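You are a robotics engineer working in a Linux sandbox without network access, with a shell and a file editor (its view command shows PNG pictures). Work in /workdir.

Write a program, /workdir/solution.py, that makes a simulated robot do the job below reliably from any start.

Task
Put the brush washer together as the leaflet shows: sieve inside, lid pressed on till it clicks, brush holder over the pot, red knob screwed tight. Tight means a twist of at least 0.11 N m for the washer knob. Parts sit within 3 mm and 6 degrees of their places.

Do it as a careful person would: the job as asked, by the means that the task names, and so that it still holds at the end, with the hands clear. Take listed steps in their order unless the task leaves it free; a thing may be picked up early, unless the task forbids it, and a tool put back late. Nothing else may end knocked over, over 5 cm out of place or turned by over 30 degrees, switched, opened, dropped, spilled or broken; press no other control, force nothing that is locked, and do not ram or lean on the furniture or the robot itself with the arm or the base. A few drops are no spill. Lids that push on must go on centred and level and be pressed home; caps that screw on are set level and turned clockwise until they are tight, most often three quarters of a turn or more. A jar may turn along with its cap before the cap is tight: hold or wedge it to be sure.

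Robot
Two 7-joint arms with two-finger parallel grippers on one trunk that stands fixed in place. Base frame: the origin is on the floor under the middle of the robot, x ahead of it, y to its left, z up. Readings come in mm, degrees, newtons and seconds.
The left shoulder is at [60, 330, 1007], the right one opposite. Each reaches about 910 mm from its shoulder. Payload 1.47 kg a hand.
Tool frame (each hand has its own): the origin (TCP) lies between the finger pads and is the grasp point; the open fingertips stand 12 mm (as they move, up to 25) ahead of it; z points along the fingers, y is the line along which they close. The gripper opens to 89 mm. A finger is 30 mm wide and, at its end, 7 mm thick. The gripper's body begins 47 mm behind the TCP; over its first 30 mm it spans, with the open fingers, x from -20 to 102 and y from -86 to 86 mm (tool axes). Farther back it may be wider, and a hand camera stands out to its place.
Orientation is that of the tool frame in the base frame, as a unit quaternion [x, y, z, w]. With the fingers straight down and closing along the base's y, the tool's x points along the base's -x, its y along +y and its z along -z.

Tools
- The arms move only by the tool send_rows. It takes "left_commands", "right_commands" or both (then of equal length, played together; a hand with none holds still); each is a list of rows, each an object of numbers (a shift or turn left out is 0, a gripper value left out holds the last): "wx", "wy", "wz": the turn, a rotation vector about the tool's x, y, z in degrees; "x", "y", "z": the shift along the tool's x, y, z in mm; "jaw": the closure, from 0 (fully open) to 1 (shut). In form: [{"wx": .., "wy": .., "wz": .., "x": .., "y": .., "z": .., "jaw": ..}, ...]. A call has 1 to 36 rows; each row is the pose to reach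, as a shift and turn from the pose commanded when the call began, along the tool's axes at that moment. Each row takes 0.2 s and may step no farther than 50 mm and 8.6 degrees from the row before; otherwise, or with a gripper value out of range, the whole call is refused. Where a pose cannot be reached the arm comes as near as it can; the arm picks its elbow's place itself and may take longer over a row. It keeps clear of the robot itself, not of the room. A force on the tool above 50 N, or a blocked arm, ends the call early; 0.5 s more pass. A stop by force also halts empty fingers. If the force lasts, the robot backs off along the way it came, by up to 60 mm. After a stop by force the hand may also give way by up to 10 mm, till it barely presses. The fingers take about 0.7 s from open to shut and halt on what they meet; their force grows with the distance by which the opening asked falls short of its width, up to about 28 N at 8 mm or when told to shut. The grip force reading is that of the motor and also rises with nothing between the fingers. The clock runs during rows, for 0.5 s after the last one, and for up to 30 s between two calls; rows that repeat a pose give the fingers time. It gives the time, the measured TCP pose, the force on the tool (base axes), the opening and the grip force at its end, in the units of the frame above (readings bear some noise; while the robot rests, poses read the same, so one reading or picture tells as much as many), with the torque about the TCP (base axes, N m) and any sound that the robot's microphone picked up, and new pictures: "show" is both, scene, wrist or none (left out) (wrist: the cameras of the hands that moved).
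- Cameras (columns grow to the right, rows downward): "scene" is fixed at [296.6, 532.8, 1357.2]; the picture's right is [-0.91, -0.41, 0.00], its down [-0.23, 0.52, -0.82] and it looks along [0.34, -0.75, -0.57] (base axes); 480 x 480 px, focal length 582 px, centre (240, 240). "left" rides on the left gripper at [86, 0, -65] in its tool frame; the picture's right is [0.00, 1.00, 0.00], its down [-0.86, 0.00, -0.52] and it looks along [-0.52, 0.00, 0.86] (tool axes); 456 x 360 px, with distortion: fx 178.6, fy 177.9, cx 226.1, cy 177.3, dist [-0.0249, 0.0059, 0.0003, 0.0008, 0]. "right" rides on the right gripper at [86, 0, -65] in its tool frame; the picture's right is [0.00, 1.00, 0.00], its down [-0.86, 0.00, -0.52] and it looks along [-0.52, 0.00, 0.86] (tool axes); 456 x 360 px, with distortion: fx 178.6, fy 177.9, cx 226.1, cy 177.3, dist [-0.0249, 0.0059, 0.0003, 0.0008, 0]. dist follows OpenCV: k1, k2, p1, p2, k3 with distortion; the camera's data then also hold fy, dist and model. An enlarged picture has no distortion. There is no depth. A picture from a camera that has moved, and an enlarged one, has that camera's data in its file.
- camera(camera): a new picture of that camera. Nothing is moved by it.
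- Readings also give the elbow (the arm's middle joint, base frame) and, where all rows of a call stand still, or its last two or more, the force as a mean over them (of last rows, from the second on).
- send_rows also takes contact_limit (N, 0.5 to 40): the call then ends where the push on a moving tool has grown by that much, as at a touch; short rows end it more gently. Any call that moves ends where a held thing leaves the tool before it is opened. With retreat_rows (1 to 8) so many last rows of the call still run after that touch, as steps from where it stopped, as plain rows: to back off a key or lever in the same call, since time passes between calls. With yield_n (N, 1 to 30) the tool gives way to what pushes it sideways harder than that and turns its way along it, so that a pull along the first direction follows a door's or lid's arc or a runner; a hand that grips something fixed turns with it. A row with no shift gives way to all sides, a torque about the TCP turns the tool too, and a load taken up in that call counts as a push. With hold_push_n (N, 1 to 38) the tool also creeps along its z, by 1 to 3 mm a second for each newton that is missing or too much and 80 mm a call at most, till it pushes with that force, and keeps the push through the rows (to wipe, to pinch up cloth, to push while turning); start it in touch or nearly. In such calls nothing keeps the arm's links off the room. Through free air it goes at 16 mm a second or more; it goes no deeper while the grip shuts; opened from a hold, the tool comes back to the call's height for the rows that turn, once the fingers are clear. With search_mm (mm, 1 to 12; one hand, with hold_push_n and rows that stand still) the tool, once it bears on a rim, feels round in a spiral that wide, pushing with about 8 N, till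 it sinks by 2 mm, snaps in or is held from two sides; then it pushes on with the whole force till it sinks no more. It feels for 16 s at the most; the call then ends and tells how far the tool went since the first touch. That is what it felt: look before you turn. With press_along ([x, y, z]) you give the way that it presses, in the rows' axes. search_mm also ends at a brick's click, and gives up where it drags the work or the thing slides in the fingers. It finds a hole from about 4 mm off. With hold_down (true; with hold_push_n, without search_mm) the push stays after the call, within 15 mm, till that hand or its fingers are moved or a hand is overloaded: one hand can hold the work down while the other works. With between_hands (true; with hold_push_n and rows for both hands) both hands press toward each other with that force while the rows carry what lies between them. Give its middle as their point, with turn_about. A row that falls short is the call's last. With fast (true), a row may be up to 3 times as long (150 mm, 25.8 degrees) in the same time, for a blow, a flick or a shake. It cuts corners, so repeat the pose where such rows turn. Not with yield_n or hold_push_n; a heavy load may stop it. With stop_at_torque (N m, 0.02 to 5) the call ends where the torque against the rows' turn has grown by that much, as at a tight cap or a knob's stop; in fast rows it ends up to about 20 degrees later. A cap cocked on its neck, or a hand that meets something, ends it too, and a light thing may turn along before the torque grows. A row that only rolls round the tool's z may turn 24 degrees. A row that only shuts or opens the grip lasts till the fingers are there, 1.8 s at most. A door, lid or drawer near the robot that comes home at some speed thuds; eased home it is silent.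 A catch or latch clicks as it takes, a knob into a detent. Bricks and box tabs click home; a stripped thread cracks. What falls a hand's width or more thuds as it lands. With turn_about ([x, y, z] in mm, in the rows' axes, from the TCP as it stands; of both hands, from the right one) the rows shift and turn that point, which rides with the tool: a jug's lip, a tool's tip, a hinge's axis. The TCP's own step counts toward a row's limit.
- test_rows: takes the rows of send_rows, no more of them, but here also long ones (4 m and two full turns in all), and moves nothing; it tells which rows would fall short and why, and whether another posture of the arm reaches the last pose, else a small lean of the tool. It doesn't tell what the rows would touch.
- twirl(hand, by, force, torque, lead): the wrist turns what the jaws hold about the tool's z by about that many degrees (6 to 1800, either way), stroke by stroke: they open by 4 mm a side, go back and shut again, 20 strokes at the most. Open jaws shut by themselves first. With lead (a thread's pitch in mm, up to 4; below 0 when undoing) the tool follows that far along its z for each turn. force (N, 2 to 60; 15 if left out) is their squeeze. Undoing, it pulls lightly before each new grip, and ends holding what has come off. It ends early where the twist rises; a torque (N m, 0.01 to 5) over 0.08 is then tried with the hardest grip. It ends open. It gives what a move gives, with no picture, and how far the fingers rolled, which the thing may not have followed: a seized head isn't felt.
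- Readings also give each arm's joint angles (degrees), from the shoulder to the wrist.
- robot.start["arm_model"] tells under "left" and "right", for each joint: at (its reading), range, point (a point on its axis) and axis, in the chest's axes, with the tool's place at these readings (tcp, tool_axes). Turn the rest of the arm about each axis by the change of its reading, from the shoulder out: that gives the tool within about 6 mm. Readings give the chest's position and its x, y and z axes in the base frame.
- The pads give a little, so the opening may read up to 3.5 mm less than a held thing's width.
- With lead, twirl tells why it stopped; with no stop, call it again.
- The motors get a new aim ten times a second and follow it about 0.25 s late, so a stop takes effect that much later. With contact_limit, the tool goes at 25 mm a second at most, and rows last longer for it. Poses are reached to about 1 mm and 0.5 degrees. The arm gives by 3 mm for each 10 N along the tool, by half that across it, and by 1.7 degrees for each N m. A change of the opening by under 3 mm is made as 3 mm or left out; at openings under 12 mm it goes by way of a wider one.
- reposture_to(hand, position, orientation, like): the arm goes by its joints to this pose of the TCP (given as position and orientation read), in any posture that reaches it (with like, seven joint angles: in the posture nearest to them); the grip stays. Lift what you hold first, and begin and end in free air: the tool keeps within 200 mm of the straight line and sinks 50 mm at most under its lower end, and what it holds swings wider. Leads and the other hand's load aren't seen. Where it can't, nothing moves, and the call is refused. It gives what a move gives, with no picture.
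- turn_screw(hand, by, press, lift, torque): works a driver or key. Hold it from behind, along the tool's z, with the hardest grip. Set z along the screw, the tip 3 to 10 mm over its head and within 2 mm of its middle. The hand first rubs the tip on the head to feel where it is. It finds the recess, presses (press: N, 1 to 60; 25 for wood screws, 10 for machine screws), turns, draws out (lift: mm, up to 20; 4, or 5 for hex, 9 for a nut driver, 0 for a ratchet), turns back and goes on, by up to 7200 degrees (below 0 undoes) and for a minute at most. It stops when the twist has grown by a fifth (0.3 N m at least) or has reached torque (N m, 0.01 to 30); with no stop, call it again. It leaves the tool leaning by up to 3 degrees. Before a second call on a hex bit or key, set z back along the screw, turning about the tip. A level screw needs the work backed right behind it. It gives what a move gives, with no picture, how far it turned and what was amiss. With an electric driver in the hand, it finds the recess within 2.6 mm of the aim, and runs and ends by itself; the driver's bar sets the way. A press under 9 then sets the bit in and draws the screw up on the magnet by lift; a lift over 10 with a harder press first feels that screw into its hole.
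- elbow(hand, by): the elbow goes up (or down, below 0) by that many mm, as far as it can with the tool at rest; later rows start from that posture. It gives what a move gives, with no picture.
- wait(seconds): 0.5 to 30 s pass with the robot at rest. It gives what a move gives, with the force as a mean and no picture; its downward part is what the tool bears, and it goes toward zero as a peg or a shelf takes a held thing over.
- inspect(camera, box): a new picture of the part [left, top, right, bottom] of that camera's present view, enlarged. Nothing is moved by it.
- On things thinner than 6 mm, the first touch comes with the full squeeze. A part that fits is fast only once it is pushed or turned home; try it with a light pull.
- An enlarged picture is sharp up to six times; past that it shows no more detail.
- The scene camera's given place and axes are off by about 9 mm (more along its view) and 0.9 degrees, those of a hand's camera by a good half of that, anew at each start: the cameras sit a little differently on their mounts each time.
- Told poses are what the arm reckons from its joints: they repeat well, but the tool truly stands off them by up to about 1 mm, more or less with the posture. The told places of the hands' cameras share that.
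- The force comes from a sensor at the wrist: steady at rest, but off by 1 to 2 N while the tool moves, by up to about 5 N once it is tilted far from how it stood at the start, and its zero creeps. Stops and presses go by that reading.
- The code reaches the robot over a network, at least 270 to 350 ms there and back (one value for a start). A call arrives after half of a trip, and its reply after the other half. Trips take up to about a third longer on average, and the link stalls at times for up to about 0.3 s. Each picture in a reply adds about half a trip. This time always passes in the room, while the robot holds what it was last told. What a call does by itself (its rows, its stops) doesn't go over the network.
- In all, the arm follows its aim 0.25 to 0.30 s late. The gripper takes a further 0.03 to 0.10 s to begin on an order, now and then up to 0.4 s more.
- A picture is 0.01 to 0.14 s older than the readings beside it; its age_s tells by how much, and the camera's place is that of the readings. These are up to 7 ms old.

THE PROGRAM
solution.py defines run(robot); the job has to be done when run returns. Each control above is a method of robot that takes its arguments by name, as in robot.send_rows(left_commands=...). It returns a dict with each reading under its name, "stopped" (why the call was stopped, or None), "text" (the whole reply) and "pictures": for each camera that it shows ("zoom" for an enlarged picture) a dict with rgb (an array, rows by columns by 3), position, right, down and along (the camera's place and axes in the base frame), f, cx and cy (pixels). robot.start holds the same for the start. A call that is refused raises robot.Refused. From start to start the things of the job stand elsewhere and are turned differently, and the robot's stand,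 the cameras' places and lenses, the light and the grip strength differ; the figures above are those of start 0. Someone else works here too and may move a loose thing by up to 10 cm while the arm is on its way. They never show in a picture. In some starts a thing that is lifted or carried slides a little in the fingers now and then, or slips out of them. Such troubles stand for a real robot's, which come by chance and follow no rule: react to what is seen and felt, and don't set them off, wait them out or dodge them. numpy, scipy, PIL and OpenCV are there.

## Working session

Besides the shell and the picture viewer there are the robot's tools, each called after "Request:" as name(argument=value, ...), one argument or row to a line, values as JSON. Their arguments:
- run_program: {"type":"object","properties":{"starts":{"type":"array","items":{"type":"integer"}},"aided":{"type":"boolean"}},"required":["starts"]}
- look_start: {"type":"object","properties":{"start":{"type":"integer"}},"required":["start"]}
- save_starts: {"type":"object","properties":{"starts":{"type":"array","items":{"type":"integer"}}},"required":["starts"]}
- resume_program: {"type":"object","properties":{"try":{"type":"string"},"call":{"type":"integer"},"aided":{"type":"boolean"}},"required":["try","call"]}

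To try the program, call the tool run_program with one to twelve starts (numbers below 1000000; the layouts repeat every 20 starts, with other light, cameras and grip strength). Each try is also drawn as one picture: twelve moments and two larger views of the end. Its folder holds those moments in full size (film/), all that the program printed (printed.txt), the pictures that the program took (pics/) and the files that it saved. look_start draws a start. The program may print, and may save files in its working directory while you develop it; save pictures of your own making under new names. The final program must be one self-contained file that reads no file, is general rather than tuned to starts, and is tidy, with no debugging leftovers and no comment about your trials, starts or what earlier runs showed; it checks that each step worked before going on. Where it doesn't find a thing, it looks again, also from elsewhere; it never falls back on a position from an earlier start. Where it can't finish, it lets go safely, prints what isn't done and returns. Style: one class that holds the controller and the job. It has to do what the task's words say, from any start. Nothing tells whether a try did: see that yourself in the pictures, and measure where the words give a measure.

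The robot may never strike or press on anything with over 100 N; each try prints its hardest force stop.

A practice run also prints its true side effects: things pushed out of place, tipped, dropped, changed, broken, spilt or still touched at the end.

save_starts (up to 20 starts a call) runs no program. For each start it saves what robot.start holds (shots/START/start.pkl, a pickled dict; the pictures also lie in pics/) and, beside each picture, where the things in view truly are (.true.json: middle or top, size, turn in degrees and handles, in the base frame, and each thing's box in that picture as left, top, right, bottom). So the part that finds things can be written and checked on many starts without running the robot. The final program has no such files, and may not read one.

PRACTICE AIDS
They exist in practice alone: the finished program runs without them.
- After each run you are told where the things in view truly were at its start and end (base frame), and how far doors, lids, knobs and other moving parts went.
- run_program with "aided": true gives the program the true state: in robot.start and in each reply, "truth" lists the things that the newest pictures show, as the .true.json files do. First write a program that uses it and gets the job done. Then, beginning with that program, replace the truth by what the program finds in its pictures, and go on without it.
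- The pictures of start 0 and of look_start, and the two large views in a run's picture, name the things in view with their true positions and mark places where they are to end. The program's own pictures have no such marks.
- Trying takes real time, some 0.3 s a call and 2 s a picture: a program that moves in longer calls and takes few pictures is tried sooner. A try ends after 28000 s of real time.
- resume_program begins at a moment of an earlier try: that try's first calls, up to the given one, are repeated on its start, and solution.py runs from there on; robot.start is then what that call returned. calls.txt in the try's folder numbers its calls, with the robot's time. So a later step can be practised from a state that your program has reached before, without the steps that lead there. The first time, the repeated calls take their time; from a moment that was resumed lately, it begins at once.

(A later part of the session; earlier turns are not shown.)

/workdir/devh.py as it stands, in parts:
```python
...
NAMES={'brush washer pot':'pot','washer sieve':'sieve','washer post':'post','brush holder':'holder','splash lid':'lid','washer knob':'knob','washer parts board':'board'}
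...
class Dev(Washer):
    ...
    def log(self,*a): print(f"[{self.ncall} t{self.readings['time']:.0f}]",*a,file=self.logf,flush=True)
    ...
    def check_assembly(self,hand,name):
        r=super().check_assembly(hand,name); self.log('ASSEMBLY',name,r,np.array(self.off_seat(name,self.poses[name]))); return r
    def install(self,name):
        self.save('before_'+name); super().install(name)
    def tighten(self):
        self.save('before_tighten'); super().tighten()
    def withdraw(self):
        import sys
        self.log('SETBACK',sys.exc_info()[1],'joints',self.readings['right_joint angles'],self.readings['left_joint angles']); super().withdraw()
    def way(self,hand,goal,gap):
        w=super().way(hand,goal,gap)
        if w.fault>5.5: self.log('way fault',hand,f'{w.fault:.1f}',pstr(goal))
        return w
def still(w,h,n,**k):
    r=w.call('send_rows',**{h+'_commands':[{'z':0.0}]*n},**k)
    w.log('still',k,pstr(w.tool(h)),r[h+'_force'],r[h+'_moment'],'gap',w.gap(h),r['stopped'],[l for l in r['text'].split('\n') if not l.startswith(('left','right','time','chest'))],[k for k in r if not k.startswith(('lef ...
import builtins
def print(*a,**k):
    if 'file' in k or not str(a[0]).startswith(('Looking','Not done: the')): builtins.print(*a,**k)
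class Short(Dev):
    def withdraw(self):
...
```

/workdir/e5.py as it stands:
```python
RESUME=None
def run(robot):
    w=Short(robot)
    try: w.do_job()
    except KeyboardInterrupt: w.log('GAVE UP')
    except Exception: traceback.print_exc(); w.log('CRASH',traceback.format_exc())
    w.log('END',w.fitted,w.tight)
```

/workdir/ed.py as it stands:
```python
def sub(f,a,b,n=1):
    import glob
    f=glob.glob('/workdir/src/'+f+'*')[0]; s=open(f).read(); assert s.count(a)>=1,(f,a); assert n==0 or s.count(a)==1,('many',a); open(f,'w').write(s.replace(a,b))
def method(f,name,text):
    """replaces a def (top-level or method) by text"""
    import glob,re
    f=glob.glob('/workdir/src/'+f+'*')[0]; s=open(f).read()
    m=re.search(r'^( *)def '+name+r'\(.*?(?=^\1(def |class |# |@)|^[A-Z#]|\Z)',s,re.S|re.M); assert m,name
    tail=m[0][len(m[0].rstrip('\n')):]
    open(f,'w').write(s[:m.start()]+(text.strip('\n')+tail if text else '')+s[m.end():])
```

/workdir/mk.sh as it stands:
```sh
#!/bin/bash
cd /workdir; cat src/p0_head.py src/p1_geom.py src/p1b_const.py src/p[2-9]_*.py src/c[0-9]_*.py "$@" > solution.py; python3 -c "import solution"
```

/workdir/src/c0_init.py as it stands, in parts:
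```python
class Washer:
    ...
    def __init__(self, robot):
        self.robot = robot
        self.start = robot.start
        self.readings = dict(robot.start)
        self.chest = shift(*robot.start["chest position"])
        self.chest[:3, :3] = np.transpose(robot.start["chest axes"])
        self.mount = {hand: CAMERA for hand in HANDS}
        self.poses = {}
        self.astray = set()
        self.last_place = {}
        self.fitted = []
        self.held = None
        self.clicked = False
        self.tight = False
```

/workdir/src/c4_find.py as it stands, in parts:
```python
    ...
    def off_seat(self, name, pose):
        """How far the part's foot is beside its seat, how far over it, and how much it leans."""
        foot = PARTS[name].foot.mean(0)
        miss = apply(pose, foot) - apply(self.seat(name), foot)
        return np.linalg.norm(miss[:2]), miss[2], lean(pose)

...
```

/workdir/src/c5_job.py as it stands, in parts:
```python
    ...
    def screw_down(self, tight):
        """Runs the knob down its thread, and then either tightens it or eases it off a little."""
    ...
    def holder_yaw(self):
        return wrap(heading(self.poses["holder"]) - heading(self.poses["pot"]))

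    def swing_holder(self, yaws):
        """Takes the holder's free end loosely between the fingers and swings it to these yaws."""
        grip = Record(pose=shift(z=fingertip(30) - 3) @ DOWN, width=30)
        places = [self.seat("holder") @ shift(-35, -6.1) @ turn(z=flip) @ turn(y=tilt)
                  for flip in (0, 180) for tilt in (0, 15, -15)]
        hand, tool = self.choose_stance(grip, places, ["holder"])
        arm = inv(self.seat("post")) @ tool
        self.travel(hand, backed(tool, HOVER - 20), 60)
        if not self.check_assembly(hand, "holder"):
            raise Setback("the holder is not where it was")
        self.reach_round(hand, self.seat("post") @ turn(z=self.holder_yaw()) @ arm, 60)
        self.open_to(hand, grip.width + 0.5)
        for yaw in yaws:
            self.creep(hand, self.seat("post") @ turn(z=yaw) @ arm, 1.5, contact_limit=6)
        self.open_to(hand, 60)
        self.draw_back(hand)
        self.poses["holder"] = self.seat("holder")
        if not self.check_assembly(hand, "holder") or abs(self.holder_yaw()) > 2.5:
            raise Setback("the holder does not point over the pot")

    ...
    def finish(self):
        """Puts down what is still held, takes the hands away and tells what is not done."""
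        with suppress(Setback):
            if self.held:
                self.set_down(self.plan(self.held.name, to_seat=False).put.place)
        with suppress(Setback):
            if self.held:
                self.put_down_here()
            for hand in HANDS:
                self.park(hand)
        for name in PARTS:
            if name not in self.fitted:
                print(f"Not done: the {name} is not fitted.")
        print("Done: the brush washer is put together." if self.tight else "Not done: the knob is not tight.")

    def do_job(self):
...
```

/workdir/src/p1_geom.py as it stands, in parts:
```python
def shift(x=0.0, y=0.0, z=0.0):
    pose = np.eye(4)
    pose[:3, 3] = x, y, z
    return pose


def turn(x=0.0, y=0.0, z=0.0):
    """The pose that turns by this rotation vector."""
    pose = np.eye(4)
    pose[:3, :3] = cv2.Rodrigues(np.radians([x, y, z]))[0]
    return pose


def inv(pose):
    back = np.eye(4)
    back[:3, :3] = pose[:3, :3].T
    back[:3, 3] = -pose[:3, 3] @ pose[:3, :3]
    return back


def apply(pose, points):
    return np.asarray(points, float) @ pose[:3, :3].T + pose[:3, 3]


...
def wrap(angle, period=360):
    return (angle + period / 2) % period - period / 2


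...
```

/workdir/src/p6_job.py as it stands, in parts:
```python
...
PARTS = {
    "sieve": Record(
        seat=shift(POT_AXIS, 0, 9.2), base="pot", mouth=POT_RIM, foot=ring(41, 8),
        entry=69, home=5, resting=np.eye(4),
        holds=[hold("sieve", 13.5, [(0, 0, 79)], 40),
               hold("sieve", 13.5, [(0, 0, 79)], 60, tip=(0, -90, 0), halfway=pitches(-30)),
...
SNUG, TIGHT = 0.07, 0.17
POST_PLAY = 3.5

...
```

```bash
cd /workdir && cat src/c4_find.py tail.py; cat sm.py; cat lg.sh; cat ed.py
```

```text
    # ---- finding things ----

    def measure(self, name, views, guesses, slack, blurs, pivot=(0, 0, 0)):
        """The thing fitted to the views from the best of these guesses."""
        others = self.bodies([name])
        trials = [fit(views, form_of(name, guess), guess, slack, blurs, others, pivot) for guess in guesses]
        for trial in trials:
            trial.rank = trial.score * trial.seen / (trial.seen + 10)
            if len(trials) > 1 or name in self.astray:
                trial.rank *= marked(name, trial, others)
            if name in self.astray and name not in self.fitted:
                trial.rank *= 1 - min(self.misfit(name, trial.pose) / 40, 0.4)
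                trial.rank *= min(tint(trial.views, name, trial.pose, others) / 0.6, 1) * min(trial.seen / 80, 1)
        return max(trials, key=lambda trial: trial.rank)

    def misfit(self, name, pose):
        """By how much a part would hang in the air on one side, or stick in other things."""
        points = apply(pose, THINGS[name].form.cloud)
        gaps = np.min([points[:, 2] - TABLE, *(distance(form, apply(inv(place), points))
                                               for form, place in self.bodies([name]))], axis=0)
        sides = (points - middle(name, pose)) @ ring(1, 0).T > -2
        return max(max(gaps[side].min() for side in sides.T) - 3, -gaps.min() - 4, 0)

    def pinpoint(self, name, views, guesses, slack, pivot=(0, 0, 0)):
        """A fine fit, begun again from poses round the first guess if it leaves edges unexplained."""
        trials = [self.measure(name, views, guesses, slack, blurs, pivot) for blurs in (BLURS, BLURS[3:])]
        if max(trial.score for trial in trials) < 0.72:
            steps = [(3.5 * x, 3.5 * y, 0, 0, 0, 0) for x, y, _ in ring(1, 0, 6)]
            steps += [(0, 0, 0, 0, 0, yaw) for yaw in (-4, 4) if name in ("pot", "holder")]
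            starts = [nudged(guesses[0], np.array(step)) for step in steps]
            trials.append(self.measure(name, views, starts, slack, BLURS[2:], pivot))
        return max(trials, key=lambda trial: trial.score)

    def lay_flat(self, name, pose):
        return settled(name, pose, self.floor(middle(name, pose)))

    def recognise(self, name, views, area=WORK_AREA, least=0.27):
        """Searches an area for a thing: upright, or in any pose if it has gone astray."""
        astray, rests, floor, slack = name in self.astray, [np.eye(4)], TABLE, [5, 5, 0.6, 0.1, 0.1, 4]
        if name in PARTS:
            area = np.clip(area[0], *self.depth()), area[1]
            floor, slack = TABLE + 5, [5, 5, 4, 3, 3, 4]
        if astray:
            rests, slack = rests * (name != "post") + THINGS[name].falls, [5, 5, 4, 6, 6, 8]
        found = candidates(views, name, rests, area, floor)
        if astray and "pot" in self.poses and all(
                low - 100 < at < high + 100 for at, (low, high) in zip(self.poses["pot"][:2, 3], area)):
            for height in ON_THE_POT:
                found += candidates(views, name, rests, around(self.poses["pot"][:3, 3], 110), TABLE + height)
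        trials, found = [], sorted(found, key=lambda each: -each[0])
        for likeness, pose in found[:20 if astray else 3]:
            guesses = [pose, pose @ turn(z=180)] if name in ("board", "holder") else [pose]
            trials.append(self.measure(name, views, guesses, slack, (4, 3, 2, 1.5, 1), THINGS[name].middle * astray))
            trials[-1].rank *= likeness ** 0.5
        best = max(trials, key=lambda trial: trial.rank)
        if astray:
            guesses = look_alikes(name, best.pose)
            flats = [self.lay_flat(name, pose) for pose in guesses + [pose for _, pose in found[:5]]]
            best = max(self.measure(name, views, guesses, slack, (3, 2, 1.5, 1), THINGS[name].middle),
                       self.measure(name, views, flats, [5, 5, 0.6, 0.5, 0.5, 4], (4, 3, 2, 1.5, 1)),
                       key=lambda trial: trial.rank)
        return best if best.rank > least else None

    def survey(self, count):
        """Looks at the table with both hands, from other places each time, and notes where things are."""
        x, y = [(450, 200), (400, 260), (500, 150)][count % 3]
        for hand in [] if self.held else sorted(HANDS, key=lambda hand: HANDS[hand] * self.tool(hand)[1, 3]):
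            self.travel(hand, shift(x, HANDS[hand] * y - 20, 1080) @ turn(z=HANDS[hand] * 5) @ DOWN, 89)
            if self.mount[hand] is CAMERA:
                self.calibrate(hand)
        spans = [(-440, -130), (-180, 130), (80, 400)] if self.poses else [(-430, 20), (-60, 390)]
        views = [self.look(hand, list(product(self.depth(), span, [TABLE])), 0) for hand in HANDS for span in spans]
        views = [view for view in views if view]
        for view in views:
            view.slack = 0.7, 0.25
        for name in ["pot"] if self.held else ["board", "pot", "post", "sieve", "lid", "holder", "knob"]:
            if name in self.fitted:
                continue
            found = self.find_in_place(name, views) or self.recognise(name, views)
            if found:
                self.note(name, found.pose)
            elif name in PARTS:
                self.poses.pop(name, None)

    def find_in_place(self, name, views):
        """Looks for the post in its block, and for a part that has gone astray in its seat."""
        guesses = []
        if name == "post" and "board" in self.poses:
            guesses += leanings(self.poses["board"] @ BLOCK, 4.5, 8 * (name in self.astray))
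        if name in self.astray and "pot" in self.poses:
            guesses.append(self.seat(name) @ PARTS[name].resting)
        found = guesses and self.measure(name, views, guesses, [3, 3, 1, 1, 1, 3], (3, 2, 1.5, 1))
        return found if found and found.score > (0.62 if name in self.astray else 0.45) else None

    def note(self, name, pose):
        """Notes a thing's pose: nothing sinks into the table, and what is fitted goes with the pot."""
        if name in PARTS:
            points = apply(pose, THINGS[name].form.cloud)
            pose = shift(z=max(0, np.max(self.floor(points, margin=5) - points[:, 2]))) @ pose
        else:
            pose = shift(*pose[:2, 3], TABLE) @ turn(z=heading(pose))
        for part in self.fitted * (name == "pot"):
            self.poses[part] = pose @ inv(self.poses["pot"]) @ self.poses[part]
        self.poses[name] = pose

    def floor(self, points, margin=0):
        """The height of the board or the table under points."""
        local = apply(inv(self.poses.get("board", shift(z=TABLE))), points)
        return TABLE + 6 * np.all(np.abs(local[..., :2]) < (145 - margin, 100 - margin), axis=-1)

    def in_sight(self, hand, tool, points, gap):
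        """The share of the points that the hand's camera would see from this tool pose."""
        camera, load = tool @ self.mount[hand], self.load(hand)
        bodies = [(hand_shape(round(gap)), tool), *self.bodies()]
        if load:
            bodies.append((THINGS[load.name].form, tool @ load.pose))
        local = apply(inv(camera), points)
        inside = np.all(np.abs(local[:, :2]) < local[:, 2:] * (1.1, 0.9), axis=1)
        return np.mean(inside & unhidden(points, camera[:3, 3], bodies))

    def two_views(self, hand, station, points, margin, gap=None):
        """Views of the points, and of the load's foot, from two places; the last is near the station."""
        ahead = turn(z=heading(station @ turn(z=90)) - 90)[:3, :2]
        poses = np.array([shift(z=rise) @ shift(*ahead @ step) @ station
                          for rise in (0, 40) for step in SIDESTEPS])
        opening = gap or self.gap(hand)
        sights = np.array([self.in_sight(hand, pose, points, opening) for pose in poses])
        rooms = self.room(hand, shift(z=-SAG * bool(self.held)) @ poses, opening, load=self.load(hand))
        merits = (np.minimum(self.postures(hand, poses)[1], 4) + 20 * sights / (sights.max() + 0.01)
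                  + 3 * np.minimum(rooms, 10))
        places = poses[:, :3, 3]
        if self.held:
            merits -= 0.15 * np.maximum(np.abs((poses @ self.held.pose)[:, 0, 3] - np.mean(self.depth())) - 40, 0)
        last = np.argmax(merits - 0.1 * np.linalg.norm(places - places[0], axis=1))
        apart = np.linalg.norm((places - places[last])[:, :2], axis=1)
        first = np.argmax(merits + 0.3 * np.minimum(apart, 60) - 0.02 * places[:, 2])
        views = []
        for pose in poses[[first, last]]:
            self.travel(hand, pose, gap)
            foot = apply(self.load_pose(), PARTS[self.held.name].foot) if self.held else points
            views.append(self.look(hand, np.vstack([points, foot]), margin))
        return [view for view in views if view]

    def look_over(self, name, spot):
        """Looks from above for a part round a spot, and notes how it lies; tells whether it is there."""
        spot = np.r_[np.clip(spot[0], self.depth()[0] + 40, self.depth()[1] - 40), spot[1], TABLE + 10]
        places = [shift(*spot) @ turn(z=yaw) for yaw in range(0, 360, 30)]
        for height in range(110, 270, 50):
            over = Record(pose=shift(35, 0, height) @ DOWN, width=65)
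            if any(self.stance(hand, over, places, [], self.wind(hand), 0) for hand in HANDS):
                views = self.two_views(*self.choose_stance(over, places, [], 0), spot + ring(90, 0, 16), 30, 89)
                found = self.find_in_place(name, views) or self.recognise(name, views, around(spot, 150), 0.44)
                if found:
                    self.note(name, found.pose)
                return bool(found)
        return False

    def find_again(self, name):
        """Searches for a part that has gone astray: where it seems to be, then round where it was last."""
        spots = [middle(name, self.poses[name])] if name in self.poses else []
        if name in self.last_place:
            spots += [self.last_place[name] + step for step in ((30, 0, 0), (0, 130, 0), (0, -130, 0))]
        if not any(self.look_over(name, spot) for spot in spots):
            raise Setback(f"the {name} is not to be found")

    def choose_stance(self, grip, places, skip, rise=HOVER):
        """The hand with the easier stance and the shorter way, and its tool pose; parks the other one."""
        stances = {hand: self.stance(hand, grip, places, skip, self.wind(hand), rise) for hand in HANDS}
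        if not any(stances.values()):
            raise Setback("neither hand reaches the place")
        hand = min(filter(stances.get, HANDS), key=lambda hand: (
            stances[hand].cost + 0.05 * np.linalg.norm(offset(self.tool(hand), stances[hand].tool)[:3])))
        self.park(OTHER[hand])
        return hand, stances[hand].tool

    def examine(self, name, route):
        """Looks closely at a loose part from where it will be taken, and notes its pose."""
        pose, centre = self.poses[name], THINGS[name].middle
        views = self.two_views(route.hand, backed(route.take.tool, HOVER), apply(pose, THINGS[name].form.cloud),
                               12, route.take.opening)
        guesses = look_alikes(name, pose) if name == "knob" or name in self.astray else [pose]
        if name in LEANS:
            guesses += leanings(settled(name, pose, TABLE + 5), *LEANS[name])
        found = self.measure(name, views, guesses, [8, 8, 5, 8, 8, 6], BLURS, centre)
        give = 0.7 if name == "post" else 0.15
        guesses = look_alikes(name, found.pose) if name in self.astray else [found.pose]
        flat = self.pinpoint(name, views, [self.lay_flat(name, each) for each in guesses],
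                             [3, 3, 0.3, give, give, 3])
        if flat.score > found.score - 0.05:
            found = flat
        if found.score < 0.5:
            raise Setback(f"the {name} is not where it was")
        self.note(name, found.pose)
        self.last_place[name] = middle(name, found.pose)

    def locate_pot(self, views):
        found = self.pinpoint("pot", views, [self.poses["pot"]], [5, 5, 0.3, 0.1, 0.1, 3])
        if found.score < 0.55:
            raise Setback("the pot is not where it was")
        self.note("pot", found.pose)
        return found.pose

    def locate_post(self, views):
        """Measures the post's top; the post stands loosely in its socket."""
        found = self.pinpoint("post", views, [self.poses["post"]], [2, 2, 0.3, 0.7, 0.7, 1.5])
        if found.score < 0.45:
            raise Setback("the post is not where it was")
        self.note("post", found.pose)
        return found.pose

    def check_load(self, views=()):
        """Measures how the part lies in the fingers now; it may have slid or swung in them.

        A new pose has to beat the known one; by more in a single view, whose background may mislead.
        """
        load, hand_form = self.held, self.hand_body(self.held.hand)[0]
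        form, tool = form_of(load.name, self.load_pose()), self.tool(load.hand)
        level = turn(y=-np.degrees(np.arctan2(-tool[2, 0], -tool[2, 2])))
        handicap = 0.04 if views else 0.12
        views = [self.look(load.hand, apply(self.load_pose(), form.cloud), 14), *views]
        if load.name == "post" and load.name in self.astray:
            views.append(self.look(load.hand, apply(self.load_pose(), POST_TOP)))
        riding = [Record(**{**vars(view), "pose": level @ self.mount[load.hand], "hands": [(hand_form, level)],
                            "slack": (0.01, 0.01)}) for view in views if view]
        pose, pads = level @ load.pose, level @ shift(z=fingertip(load.gap) - 8)
        overlap = max(apply(level, hand_form.cloud)[:, 2].max() - apply(pose, form.cloud)[:, 2].min(), 1)
        askew = load.name == "holder" and self.gap(load.hand) > load.width + 0.25
        slack = [0.8, 0.4, 2, 4 if askew else 0.5, 2.5, 0.5, 0.04 if load.name == "lid" else 1e-4]

        def guesses(sideways, step, tilts):
            moves = product(sideways, np.arange(0, overlap, step), (0, -9, 9) if askew else [0], tilts)
            return [shift(x, 0, z) @ pads @ turn(roll, tilt) @ inv(pads) @ pose for x, z, roll, tilt in moves]

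        def ranked(starts, views, slack, blurs):
            trials = [fit(views, form, start, slack, blurs, pivot=apply(inv(start), pads[:3, 3]))
                      for start in starts]
            for trial in trials:
                change = np.linalg.norm(apply(trial.pose - pose, form.cloud), axis=1).max()
                trial.score *= trial.seen / (trial.seen + 10)
                trial.rank = trial.score * (marked("post", trial) if load.name == "post" else 1)
                trial.rank -= handicap * min(change / 6, 1) + 0.001 * change
            return sorted(trials, key=lambda trial: -trial.rank)

        best = ranked([pose], riding, slack, BLURS[4:])[0]
        for tilts, enough in ([0], 0.78), ((-5, 5, -10, 10), 0.72), (None, 0.5):
            if best.rank < enough:
                if tilts:
                    starts = guesses([0], 4, tilts)
                else:
                    starts = guesses(range(-14, 15, 7), 6, range(-24, 25, 6))
                    starts = [trial.pose for trial in ranked(starts, riding[:1], [4, *slack[1:]], BLURS[1:4])[:8]]
                best = max(best, ranked(starts, riding, slack, BLURS[2:])[0], key=lambda trial: trial.rank)
        if best.score < 0.35:
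            raise Setback(f"the {load.name} is not to be seen in the fingers")
        load.pose, load.gap = inv(level) @ best.pose, self.gap(load.hand)
        return riding, best

    def off_seat(self, name, pose):
        """How far the part's foot is beside its seat, how far over it, and how much it leans."""
        foot = PARTS[name].foot.mean(0)
        miss = apply(pose, foot) - apply(self.seat(name), foot)
        return np.linalg.norm(miss[:2]), miss[2], lean(pose)

    def sits_right(self, name):
        aside, over, tilt = self.off_seat(name, self.poses[name])
        return (aside < 6 and abs(over) < PARTS[name].home + 2 and tilt < 13
                and (name != "holder" or abs(self.holder_yaw()) < 18))

    def check_assembly(self, hand, name):
        """Looks at the pot and a part on it; tells whether the part sits in its place."""
        points = np.vstack([apply(self.poses[each], THINGS[each].form.cloud) for each in ("pot", name)])
        views = self.two_views(hand, self.tool(hand), points, 8)
        self.locate_pot(views)
        pivot = PARTS[name].foot.mean(0)
        guesses = [self.poses[name] @ shift(*pivot) @ turn(z=yaw) @ shift(*-pivot)
                   for yaw in ((0, -5, 5, -10, 10) if name == "holder" else [0])]
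        found = self.pinpoint(name, views, guesses, [2, 2, 3, 3, 3, 3], pivot)
        self.poses[name] = found.pose
        return found.score > 0.4 and self.sits_right(name)



def run(robot):
    Washer(robot).do_job()
"""sm.py RUN : one short report per try"""
import sys,glob,re
for d in sorted(glob.glob(f'runs/{sys.argv[1]}_*'),key=lambda d:int(d.split('start')[-1])):
    try: L=open(d+'/log.txt').read().split('\n')
    except FileNotFoundError: print(d,open(d+'/printed.txt').read()[:600]); continue
    out=[]
    for l in L:
        if any(k in l for k in('SETBACK','CRASH','END ','RELAY','left the tool','thud','False h','DROP','SWING')):
            l=re.sub(r' joints .*','',l); l=re.sub(r'F \[.*?\] ','',l); l=re.sub(r'; the commanded.*?( at |$)',r'\1',l); l=re.sub(r'stopped in row.*','',l)
            out.append(re.sub(' +',' ',l)[:130])
        m=re.match(r'(\[.*?\]) (recognise|pin) (\w+) (f\d+) score (\S+).*? l(\S+) .*ERR \[(.*?)\].*tilt (\d+)',l)
        if m and (max(abs(float(x)) for x in m[7].split())>8 or abs(float(m[6])-int(m[8]))>15): out.append(f'{m[1]} {m[2]} {m[3]} {m[4]} s{m[5]} l{m[6]}/{m[8]} ERR {m[7]}')
        if 'NONE' in l: out.append(l)
        m=re.match(r'(\[.*?\]) held f\d+ score (\S+) n\d+ moved \[(.*?)\]',l)
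        if m:
            v=[float(x) for x in m[3].split()]
            if max(map(abs,v))>3 or float(m[2])<.6: out.append(f'{m[1]} held {m[2]} {[round(x,1) for x in v]}')
    print(d[5:],*(out if len(out)<26 else out[:22]+['...']+out[-3:]),sep='\n   ')
#!/bin/bash
# lg.sh RUN_startS [grep -v pattern]
grep -v "call inspect\|SAVED\|way fault right 1.0\|${2:-zzzz}" /workdir/runs/$1/log.txt | sed 's/the force on the tool changed by as much as/TOUCH/; s/it sank and bears again, or is held from two/SANK/; s/send_rows //; s/  */ /g; s/the twist at the wrist rose to the torque as/TWIST/' | cut -c1-${W:-200}
def sub(f,a,b,n=1):
    import glob
    f=glob.glob('/workdir/src/'+f+'*')[0]; s=open(f).read(); assert s.count(a)>=1,(f,a); assert n==0 or s.count(a)==1,('many',a); open(f,'w').write(s.replace(a,b))
def method(f,name,text):
    """replaces a def (top-level or method) by text"""
    import glob,re
    f=glob.glob('/workdir/src/'+f+'*')[0]; s=open(f).read()
    m=re.search(r'^( *)def '+name+r'\(.*?(?=^\1(def |class |# |@)|^[A-Z#]|\Z)',s,re.S|re.M); assert m,name
    tail=m[0][len(m[0].rstrip('\n')):]
    open(f,'w').write(s[:m.start()]+(text.strip('\n')+tail if text else '')+s[m.end():])
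```

```bash
cd /workdir && cat > /tmp/e.py <<'EOF'
from ed import *
method('c5','tighten','''
    def tighten(self):
        """Tightens the knob with the holder straight, or at last as the holder lies.

        On its way down the knob drags the holder round. So it is eased off once, and the holder is
        swung to both ends of the post's play in its socket, which squares it to the post.
        """
        self.tight, self.tightenings = False, self.tightenings + 1
        if self.tightenings <= 3:
            self.screw_down(tight=False)
            self.swing_holder([-POST_PLAY, POST_PLAY + 0.5, 0])
        self.screw_down(tight=True)
        self.tight = True
        if self.tightenings <= 4:
            self.swing_holder([0])
''')
sub('c0',"        self.tight = False\n","        self.tight = False\n        self.tightenings = 0\n")
sub('c5','''        for name in PARTS:
            if name not in self.fitted:
                print(f"Not done: the {name} is not fitted.")
        print("Done: the brush washer is put together." if self.tight else "Not done: the knob is not tight.")
''','''        undone = [f"the {name} is not fitted" for name in PARTS if name not in self.fitted]
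        if "holder" in self.fitted and abs(self.holder_yaw()) > STRAIGHT:
            undone.append("the holder is not straight")
        if not self.tight:
            undone.append("the knob is not tight")
        print(f"Not done: {', '.join(undone)}." if undone else "Done: the brush washer is put together.")
''')
sub('c5',"abs(self.holder_yaw()) > 2.5","abs(self.holder_yaw()) > STRAIGHT")
sub('p6',"POST_PLAY = 3.5","POST_PLAY, STRAIGHT = 3.5, 2.5")
EOF
python3 /tmp/e.py
python3 - <<'EOF'
s=open('/workdir/devh.py').read()
s=s.replace("""np.array(self.off_seat(name,self.poses[name]))); return r
""","""np.array(self.off_seat(name,self.poses[name])))
        T={NAMES.get(t['name']):t for t in self.all_truth.values()}
        if 'knob' in self.fitted and all(k in T for k in('pot','post','holder','knob')):
            p=T['pot']; P=shift(*p['centre'][:2],750)@turn(z=p['yaw'])
            self.log('YAWS',name,'post %.0f holder %.0f knob %.0f'%(wrap(T['post']['yaw']-p['yaw'],90),wrap(T['holder']['yaw']-p['yaw']),wrap(T['knob']['yaw']-T['post']['yaw'])),'off',(apply(inv(P),T['holder']['centre'])-(3.55,-6,154)).round(1),'seen %.1f'%self.holder_yaw())
        return r
""")
s=s.replace("('Looking','Not done: the')","('Looking',)")
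open('/workdir/devh.py','w').write(s)
EOF
./mk.sh devh.py e5.py && echo ok
```

```text
ok
```

Request:
run_program(
  starts=[148,149,150,151,152,153,154,155],
  aided=true,
)

```text
start 148: the program ran to its end; ended at 570 s after 225 calls; force stops 0; side effects: none; picture: runs/040_start148/film.png
truly, at the start (base frame, mm): brush washer pot middle [520.0, -184.0, 789.0], turned -179.0 degrees; washer sieve middle [571.0, 148.0, 800.0], turned -96.0 degrees; washer post middle [582.0, 235.0, 839.0], turned -96.0 degrees; brush holder middle [432.0, 193.0, 761.0], turned -85.0 degrees; splash lid middle [476.0, 4.0, 770.0], turned 87.0 degrees; washer knob middle [584.0, 74.0, 763.0], turned 107.0 degrees; brush washer leaflet middle [771.0, -142.0, 883.0], turned -89.0 degrees; washer parts board middle [532.0, 140.0, 765.0], turned -96.0 degrees
truly, at the end (base frame, mm): brush washer pot middle [520.0, -184.0, 789.0], turned -179.0 degrees; washer sieve middle [536.0, -184.0, 803.0], turned -110.0 degrees; washer post middle [467.0, -185.0, 841.0], turned -179.0 degrees; brush holder middle [518.0, -178.0, 903.0], turned -179.0 degrees; splash lid middle [536.0, -184.0, 832.0], turned 64.0 degrees; washer knob middle [468.0, -185.0, 917.0], turned 69.0 degrees
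truly, parts that move: water mister trigger turns from 0 (shut) to 20 (open) degrees: -0 at the start, -0 to -0 on the way, -0 at the end
Done: the brush washer is put together.

start 149: the program ran to its end; ended at 579 s after 229 calls; force stops 0; side effects: none; picture: runs/040_start149/film.png
truly, at the start (base frame, mm): brush washer pot middle [469.0, -169.0, 789.0], turned 94.0 degrees; washer sieve middle [528.0, 138.0, 800.0], turned -88.0 degrees; washer post middle [526.0, 226.0, 839.0], turned -88.0 degrees; brush holder middle [380.0, 198.0, 761.0], turned -76.0 degrees; splash lid middle [459.0, 31.0, 770.0], turned -88.0 degrees; washer knob middle [487.0, 259.0, 763.0], turned 33.0 degrees; washer parts board middle [490.0, 124.0, 765.0], turned -88.0 degrees; wide 26 mm flat paintbrush middle [644.0, 230.0, 756.0], turned 87.0 degrees; 6 mm round paintbrush middle [693.0, 255.0, 754.0], turned 89.0 degrees; plastic cup middle [784.0, 189.0, 786.0], turned -120.0 degrees; brush washer leaflet middle [712.0, -144.0, 883.0], turned -90.0 degrees
truly, at the end (base frame, mm): brush washer pot middle [469.0, -169.0, 789.0], turned 94.0 degrees; washer sieve middle [471.0, -184.0, 803.0], turned -143.0 degrees; washer post middle [465.0, -116.0, 841.0], turned -176.0 degrees; brush holder middle [474.0, -167.0, 903.0], turned 93.0 degrees; splash lid middle [470.0, -185.0, 832.0], turned -114.0 degrees; washer knob middle [465.0, -117.0, 917.0], turned 174.0 degrees
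truly, parts that move: water mister trigger turns from 0 (shut) to 20 (open) degrees: -0 at the start, -0 to -0 on the way, -0 at the end
Done: the brush washer is put together.

start 150: the program ran to its end; ended at 631 s after 242 calls; force stops 0; side effects: none; picture: runs/040_start150/film.png
truly, at the start (base frame, mm): brush washer pot middle [532.0, -174.0, 789.0], turned -57.0 degrees; washer sieve middle [578.0, 142.0, 800.0], turned -90.0 degrees; washer post middle [580.0, 230.0, 839.0], turned -90.0 degrees; brush holder middle [482.0, 235.0, 762.0], turned -61.0 degrees; splash lid middle [446.0, 72.0, 770.0], turned -113.0 degrees; washer knob middle [618.0, -13.0, 763.0], turned -20.0 degrees; washer parts board middle [540.0, 130.0, 765.0], turned -90.0 degrees; brush washer leaflet middle [769.0, -155.0, 883.0], turned -89.0 degrees
truly, at the end (base frame, mm): brush washer pot middle [532.0, -174.0, 789.0], turned -57.0 degrees; washer sieve middle [524.0, -161.0, 803.0], turned -10.0 degrees; washer post middle [561.0, -218.0, 841.0], turned -148.0 degrees; brush holder middle [528.0, -179.0, 903.0], turned -57.0 degrees; splash lid middle [524.0, -160.0, 832.0], turned -124.0 degrees; washer knob middle [561.0, -218.0, 917.0], turned -85.0 degrees
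truly, parts that move: water mister trigger turns from 0 (shut) to 20 (open) degrees: -0 at the start, -0 to -0 on the way, -0 at the end
Done: the brush washer is put together.

start 151: the program ran to its end; ended at 652 s after 252 calls; force stops 0; side effects: none; picture: runs/040_start151/film.png
truly, at the start (base frame, mm): brush washer pot middle [529.0, -176.0, 789.0], turned -179.0 degrees; washer sieve middle [578.0, 142.0, 800.0], turned -90.0 degrees; washer post middle [580.0, 230.0, 839.0], turned -90.0 degrees; brush holder middle [476.0, 190.0, 762.0], turned -90.0 degrees; splash lid middle [475.0, 28.0, 770.0], turned 107.0 degrees; washer knob middle [579.0, 8.0, 763.0], turned 25.0 degrees; washer parts board middle [540.0, 130.0, 765.0], turned -90.0 degrees; wide 26 mm flat paintbrush middle [694.0, 230.0, 756.0], turned 87.0 degrees; 6 mm round paintbrush middle [743.0, 255.0, 754.0], turned 89.0 degrees
truly, at the end (base frame, mm): brush washer pot middle [529.0, -176.0, 789.0], turned -179.0 degrees; washer sieve middle [546.0, -176.0, 803.0], turned -103.0 degrees; washer post middle [476.0, -177.0, 841.0], turned -179.0 degrees; brush holder middle [527.0, -169.0, 903.0], turned -179.0 degrees; splash lid middle [545.0, -175.0, 832.0], turned 78.0 degrees; washer knob middle [477.0, -177.0, 917.0], turned -25.0 degrees
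truly, parts that move: water mister trigger turns from 0 (shut) to 20 (open) degrees: -0 at the start, -0 to -0 on the way, -0 at the end
Done: the brush washer is put together.

start 152: the program ran to its end; ended at 590 s after 225 calls; force stops 0; side effects: none; picture: runs/040_start152/film.png
truly, at the start (base frame, mm): brush washer pot middle [521.0, -210.0, 789.0], turned 32.0 degrees; washer sieve middle [578.0, 92.0, 800.0], turned -90.0 degrees; washer post middle [580.0, 180.0, 839.0], turned -90.0 degrees; brush holder middle [468.0, 202.0, 762.0], turned 116.0 degrees; splash lid middle [465.0, -31.0, 770.0], turned 70.0 degrees; washer knob middle [595.0, -37.0, 763.0], turned 135.0 degrees; washer parts board middle [540.0, 80.0, 765.0], turned -90.0 degrees; wide 26 mm flat paintbrush middle [694.0, 180.0, 756.0], turned 87.0 degrees; 6 mm round paintbrush middle [743.0, 205.0, 754.0], turned 89.0 degrees; brush washer leaflet middle [772.0, -158.0, 883.0], turned -90.0 degrees
truly, at the end (base frame, mm): brush washer pot middle [522.0, -210.0, 789.0], turned 32.0 degrees; washer sieve middle [508.0, -219.0, 803.0], turned 152.0 degrees; washer post middle [567.0, -182.0, 841.0], turned -149.0 degrees; brush holder middle [527.0, -215.0, 903.0], turned 32.0 degrees; splash lid middle [508.0, -219.0, 832.0], turned 34.0 degrees; washer knob middle [566.0, -183.0, 917.0], turned 7.0 degrees
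truly, parts that move: water mister trigger turns from 0 (shut) to 20 (open) degrees: -0 at the start, -0 to -0 on the way, -0 at the end
Done: the brush washer is put together.

start 153: the program ran to its end; ended at 588 s after 231 calls; force stops 0; side effects: none; picture: runs/040_start153/film.png
truly, at the start (base frame, mm): brush washer pot middle [558.0, -219.0, 789.0], turned 70.0 degrees; washer sieve middle [633.0, 89.0, 800.0], turned -89.0 degrees; washer post middle [633.0, 177.0, 839.0], turned -89.0 degrees; brush holder middle [530.0, 136.0, 762.0], turned -89.0 degrees; splash lid middle [561.0, -16.0, 770.0], turned -89.0 degrees; washer knob middle [647.0, 19.0, 763.0], turned 105.0 degrees; washer parts board middle [595.0, 76.0, 765.0], turned -89.0 degrees
truly, at the end (base frame, mm): brush washer pot middle [559.0, -219.0, 789.0], turned 70.0 degrees; washer sieve middle [554.0, -234.0, 803.0], turned -109.0 degrees; washer post middle [577.0, -169.0, 841.0], turned -20.0 degrees; brush holder middle [565.0, -219.0, 903.0], turned 70.0 degrees; splash lid middle [553.0, -234.0, 832.0], turned -95.0 degrees; washer knob middle [577.0, -170.0, 917.0], turned 32.0 degrees
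truly, parts that move: water mister trigger turns from 0 (shut) to 20 (open) degrees: -0 at the start, -0 to -0 on the way, -0 at the end
Done: the brush washer is put together.

start 154: the program ran to its end; ended at 661 s after 259 calls; force stops 0; side effects: none; picture: runs/040_start154/film.png
truly, at the start (base frame, mm): brush washer pot middle [518.0, -162.0, 789.0], turned 102.0 degrees; washer sieve middle [524.0, 115.0, 800.0], turned -86.0 degrees; washer post middle [520.0, 203.0, 839.0], turned -86.0 degrees; brush holder middle [419.0, 156.0, 762.0], turned -86.0 degrees; splash lid middle [459.0, 6.0, 770.0], turned -86.0 degrees; washer knob middle [567.0, 17.0, 763.0], turned -162.0 degrees; washer parts board middle [487.0, 100.0, 765.0], turned -86.0 degrees; wide 26 mm flat paintbrush middle [644.0, 230.0, 756.0], turned 87.0 degrees; brush washer leaflet middle [721.0, -130.0, 883.0], turned -87.0 degrees; 6 mm round paintbrush middle [693.0, 255.0, 754.0], turned 89.0 degrees; plastic cup middle [784.0, 189.0, 786.0], turned -120.0 degrees
truly, at the end (base frame, mm): brush washer pot middle [518.0, -162.0, 789.0], turned 102.0 degrees; washer sieve middle [521.0, -178.0, 803.0], turned -132.0 degrees; washer post middle [507.0, -110.0, 841.0], turned -168.0 degrees; brush holder middle [523.0, -159.0, 903.0], turned 101.0 degrees; splash lid middle [521.0, -178.0, 832.0], turned -105.0 degrees; washer knob middle [507.0, -111.0, 917.0], turned 135.0 degrees
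Done: the brush washer is put together.

start 155: the program ran to its end; ended at 887 s after 353 calls; force stops 0; side effects: none; picture: runs/040_start155/film.png
truly, at the start (base frame, mm): brush washer pot middle [625.0, -274.0, 789.0], turned -60.0 degrees; washer sieve middle [678.0, 42.0, 800.0], turned -90.0 degrees; washer post middle [680.0, 130.0, 839.0], turned -90.0 degrees; brush holder middle [567.0, 138.0, 762.0], turned -170.0 degrees; splash lid middle [552.0, 10.0, 770.0], turned 29.0 degrees; washer knob middle [714.0, 157.0, 763.0], turned -12.0 degrees; washer parts board middle [640.0, 30.0, 765.0], turned -90.0 degrees
truly, at the end (base frame, mm): brush washer pot middle [625.0, -274.0, 789.0], turned -60.0 degrees; washer sieve middle [617.0, -260.0, 803.0], turned 164.0 degrees; washer post middle [652.0, -320.0, 841.0], turned -150.0 degrees; brush holder middle [621.0, -279.0, 903.0], turned -60.0 degrees; splash lid middle [617.0, -260.0, 832.0], turned 0.0 degrees; washer knob middle [652.0, -319.0, 917.0], turned -163.0 degrees
truly, parts that move: water mister trigger turns from 0 (shut) to 20 (open) degrees: -0 at the start, -0 to -0 on the way, -0 at the end
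Done: the brush washer is put together.
```

```bash
cd /workdir; python3 sm.py 040; for d in runs/040_*; do echo $d; grep -h YAWS $d/log.txt | tail -5 | cut -c1-110; done
```

```text
040_start148
   [107 t202] held 0.72 [-0.5, -2.0, 0.9, 10.4, -0.3, -0.6]
   [225 t570] END ['sieve', 'lid', 'post', 'holder', 'knob'] True
040_start149
   [110 t213] held 0.88 [-0.5, -1.0, 0.3, 9.4, -0.4, -0.1]
   [116 t224] held 0.79 [0.3, -1.1, 4.7, 1.0, 4.5, 0.9]
   [229 t579] END ['sieve', 'lid', 'post', 'holder', 'knob'] True
040_start150
   [27 t45] held 0.75 [-0.1, 0.2, 7.2, -0.3, 0.1, 0.0]
   [151 t298] held 0.58 [-2.1, 0.0, 3.1, 0.1, 4.1, 0.0]
   [242 t631] END ['sieve', 'lid', 'post', 'holder', 'knob'] True
040_start151
   [135 t265] SETBACK the fingers missed the knob
   [252 t652] END ['sieve', 'lid', 'post', 'holder', 'knob'] True
040_start152
   [225 t590] END ['sieve', 'lid', 'post', 'holder', 'knob'] True
040_start153
   [231 t588] END ['sieve', 'lid', 'post', 'holder', 'knob'] True
040_start154
   [142 t280] SETBACK the fingers missed the knob
   [259 t661] END ['sieve', 'lid', 'post', 'holder', 'knob'] True
040_start155
   [25 t54] call send_rows right the held thing left the tool at 627.3,-34.8,891.4 y17.9 l170.9 gap 0.0 h 48.0
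   [25 t54] SETBACK the sieve has slipped
   [56 t131] call send_rows right the held thing left the tool at 624.6,-78.1,882.5 y76.9 l177.0 gap 0.0 h 41.6
   [56 t131] SETBACK the sieve has slipped
   [86 t199] call send_rows right the held thing left the tool at 675.1,-232.1,937.3 y-44.8 l179.7 gap 0.0 h 94.3
   [86 t199] SETBACK the sieve has slipped
   [115 t262] held 0.74 [-0.2, 0.4, 3.9, -0.1, 0.2, 0.0]
   [215 t453] plan knob left cost 37 take 718.5,160.1,790.6 y1.0 l161.2 put 639.6,10.5,790.3 y-15.0 l160.0 RELAY 639.5,10.5,756.0 y16
   [232 t502] call send_rows right the held thing left the tool at 627.2,-150.7,931.3 y-2.7 l150.5 gap 0.0 h -14.7
   [232 t502] SETBACK the knob has slipped
   [266 t574] held 0.79 [0.2, -0.1, 3.5, -0.1, -0.4, 0.0]
   [353 t887] END ['sieve', 'lid', 'post', 'holder', 'knob'] True
runs/040_start148
[178 t470] YAWS holder post 0 holder -1 knob -39 off [-1.7 -0.  -1. ] seen -0.9
[191 t491] YAWS holder post 0 holder 0 knob -39 off [-1.7 -0.  -1. ] seen 0.8
[208 t540] YAWS knob post 0 holder 0 knob -112 off [-1.7 -1.  -1. ] seen 0.0
[213 t548] YAWS holder post 0 holder 0 knob -112 off [-1.7 -1.  -1. ] seen 0.4
[224 t564] YAWS holder post 0 holder 0 knob -112 off [-1.7 -0.  -1. ] seen 0.1
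runs/040_start149
[182 t476] YAWS holder post 0 holder 0 knob 52 off [-1.1 -2.2 -1. ] seen 0.1
[195 t497] YAWS holder post 0 holder 0 knob 52 off [-1.8  1.9 -1. ] seen -0.9
[212 t547] YAWS knob post 0 holder -1 knob -10 off [-1.9  0.9 -1. ] seen 0.0
[217 t556] YAWS holder post 0 holder -1 knob -10 off [-1.9  0.9 -1. ] seen -0.3
[228 t572] YAWS holder post 0 holder -1 knob -10 off [-1.9  0.9 -1. ] seen -0.6
runs/040_start150
[194 t527] YAWS holder post 2 holder -1 knob 127 off [-1.   0.8  0. ] seen -0.7
[207 t550] YAWS holder post 0 holder 1 knob 128 off [-1.5 -0.1 -1. ] seen 1.0
[224 t597] YAWS knob post 0 holder 1 knob 63 off [-2.1 -0.9 -1. ] seen 0.0
[229 t603] YAWS holder post 0 holder 1 knob 63 off [-2.1 -0.9 -1. ] seen 0.9
[240 t623] YAWS holder post -1 holder 0 knob 63 off [-1.5 -0.1 -1. ] seen 0.5
runs/040_start151
[205 t544] YAWS holder post 1 holder 0 knob -138 off [-1.7 -0.  -1. ] seen -0.9
[218 t567] YAWS holder post 0 holder 1 knob -138 off [-1.7 -1.  -1. ] seen 0.8
[235 t622] YAWS knob post 0 holder 0 knob 154 off [-1.7 -1.  -1. ] seen 0.0
[240 t630] YAWS holder post 0 holder 0 knob 154 off [-1.7 -1.  -1. ] seen -0.0
[251 t646] YAWS holder post 0 holder 0 knob 154 off [-1.7 -1.  -1. ] seen -0.0
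runs/040_start152
[178 t489] YAWS holder post 1 holder -1 knob -137 off [-0.9  0.8 -1. ] seen -0.6
[191 t512] YAWS holder post -1 holder 0 knob -137 off [-1.4 -0.  -1. ] seen 0.4
[208 t561] YAWS knob post 0 holder 1 knob 156 off [-2.  -0.9 -1. ] seen 0.0
[213 t568] YAWS holder post 0 holder 1 knob 156 off [-2.  -0.9 -1. ] seen 1.0
[224 t585] YAWS holder post -1 holder 0 knob 156 off [-2.  -0.9 -1. ] seen 0.3
runs/040_start153
[184 t491] YAWS holder post 0 holder -3 knob 121 off [-1.8  1.3 -1. ] seen -2.5
[197 t512] YAWS holder post 0 holder 0 knob 122 off [-1.8  1.3 -1. ] seen -0.1
[214 t560] YAWS knob post 0 holder 0 knob 52 off [-1.8  1.3 -1. ] seen 0.0
[219 t566] YAWS holder post 0 holder 0 knob 52 off [-1.8  1.3 -1. ] seen 0.1
[230 t584] YAWS holder post 0 holder 0 knob 52 off [-1.5  0.4 -1. ] seen -0.2
runs/040_start154
[212 t559] YAWS holder post 0 holder -2 knob 13 off [-1.4  1.5 -1. ] seen -1.7
[225 t580] YAWS holder post 0 holder 0 knob 13 off [-1.7  0.5 -1. ] seen 0.2
[242 t631] YAWS knob post 0 holder 0 knob -57 off [-1.9 -0.5 -1. ] seen 0.0
[247 t639] YAWS holder post 0 holder 0 knob -57 off [-1.9 -0.5 -1. ] seen -0.1
[258 t656] YAWS holder post 0 holder -1 knob -57 off [-1.7  0.5 -1. ] seen -0.3
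runs/040_start155
[305 t787] YAWS holder post 0 holder -1 knob 45 off [-1.2  0.  -1. ] seen -0.8
[318 t810] YAWS holder post 0 holder 0 knob 45 off [-1.2  0.  -1. ] seen 0.3
[335 t855] YAWS knob post 0 holder 0 knob -13 off [-1.2  0.  -1. ] seen 0.0
[340 t862] YAWS holder post 0 holder 0 knob -13 off [-1.2  0.  -1. ] seen 0.1
[351 t879] YAWS holder post 0 holder 0 knob -13 off [-1.2  0.  -1. ] seen 0.0
```

```bash
cd /workdir && for s in 148 149 153; do grep -h "twirl" runs/040_start$s/log.txt | cut -c1-330; echo; done; tail -3 runs/040_start148/calls.txt | cut -c1-200
```

```text
[158 t336]   call twirl right   ['fingers rolled: 720.0', 'strokes: 5'] F [0.2, -0.3, 0.1] at 466.1,-184.6,938.6 y-29.9 l179.2 gap 38.9
[160 t387]   call twirl right   ['fingers rolled: 720.0', 'strokes: 6'] F [-0.2, -0.3, -0.1] at 466.5,-185.2,938.8 y-30.0 l179.4 gap 38.5
[162 t438]   call twirl right   ['fingers rolled: 720.0', 'strokes: 6'] F [-0.5, -0.2, 0.4] at 466.5,-184.5,938.7 y-30.3 l179.1 gap 38.5
[164 t451]   call twirl right the twist at the wrist rose to the torque as  ['fingers rolled: 11.0', 'strokes: 2'] F [-0.3, -0.3, 0.8] at 466.5,-185.2,940.5 y-50.2 l179.8 gap 38.5
[199 t520]   call twirl right the twist at the wrist rose to the torque as  ['fingers rolled: 42.0', 'strokes: 2'] F [0.0, -0.1, 0.0] at 466.1,-184.0,940.6 y154.1 l179.7 gap 38.5
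[201 t533]   call twirl right the twist at the wrist rose to the torque as  ['fingers rolled: 2.0', 'strokes: 2'] F [-0.1, -0.1, 0.2] at 466.9,-185.0,940.3 y142.7 l179.9 gap 38.5

[163 t347]   call twirl left   ['fingers rolled: 720.0', 'strokes: 5'] F [0.1, -0.1, 0.2] at 465.9,-114.1,938.2 y-105.2 l179.2 gap 38.4
[165 t398]   call twirl left   ['fingers rolled: 720.0', 'strokes: 6'] F [-0.1, 0.1, 0.3] at 466.7,-114.1,938.4 y-105.5 l178.9 gap 38.4
[167 t456]   call twirl left the twist at the wrist rose to the torque as  ['fingers rolled: 681.0', 'strokes: 7'] F [-0.4, -0.1, 0.3] at 466.5,-113.7,938.4 y-107.8 l179.1 gap 38.8
[203 t526]   call twirl left the twist at the wrist rose to the torque as  ['fingers rolled: 41.0', 'strokes: 2'] F [-0.2, 0.0, 0.3] at 467.1,-115.7,940.3 y84.2 l179.8 gap 38.4
[205 t539]   call twirl left the twist at the wrist rose to the torque as  ['fingers rolled: 10.0', 'strokes: 2'] F [-0.4, -0.1, 0.3] at 465.7,-115.2,940.4 y69.1 l179.7 gap 38.4

[164 t352]   call twirl right   ['fingers rolled: 720.0', 'strokes: 5'] F [0.5, -0.3, -0.6] at 576.6,-168.6,939.6 y-105.2 l179.1 gap 38.8
[166 t402]   call twirl right   ['fingers rolled: 720.0', 'strokes: 5'] F [0.4, -0.3, -0.5] at 577.7,-168.9,938.7 y-105.5 l179.2 gap 38.4
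[168 t452]   call twirl right   ['fingers rolled: 720.0', 'strokes: 5'] F [0.5, -0.4, -0.2] at 577.5,-170.0,938.5 y-105.9 l178.9 gap 38.4
[170 t473]   call twirl right the twist at the wrist rose to the torque as  ['fingers rolled: 11.0', 'strokes: 2'] F [0.7, -0.4, 0.0] at 577.3,-169.5,940.9 y58.2 l179.6 gap 38.4
[205 t539]   call twirl right the twist at the wrist rose to the torque as  ['fingers rolled: 41.0', 'strokes: 2'] F [0.4, -0.4, -0.3] at 576.6,-168.2,940.6 y73.3 l179.5 gap 38.8
[207 t552]   call twirl right the twist at the wrist rose to the torque as  ['fingers rolled: 2.0', 'strokes: 2'] F [0.5, -0.5, -0.5] at 576.4,-169.0,940.5 y60.4 l179.9 gap 38.8

223 564.0 s send_rows
224 564.3 s inspect
225 569.6 s send_rows
```

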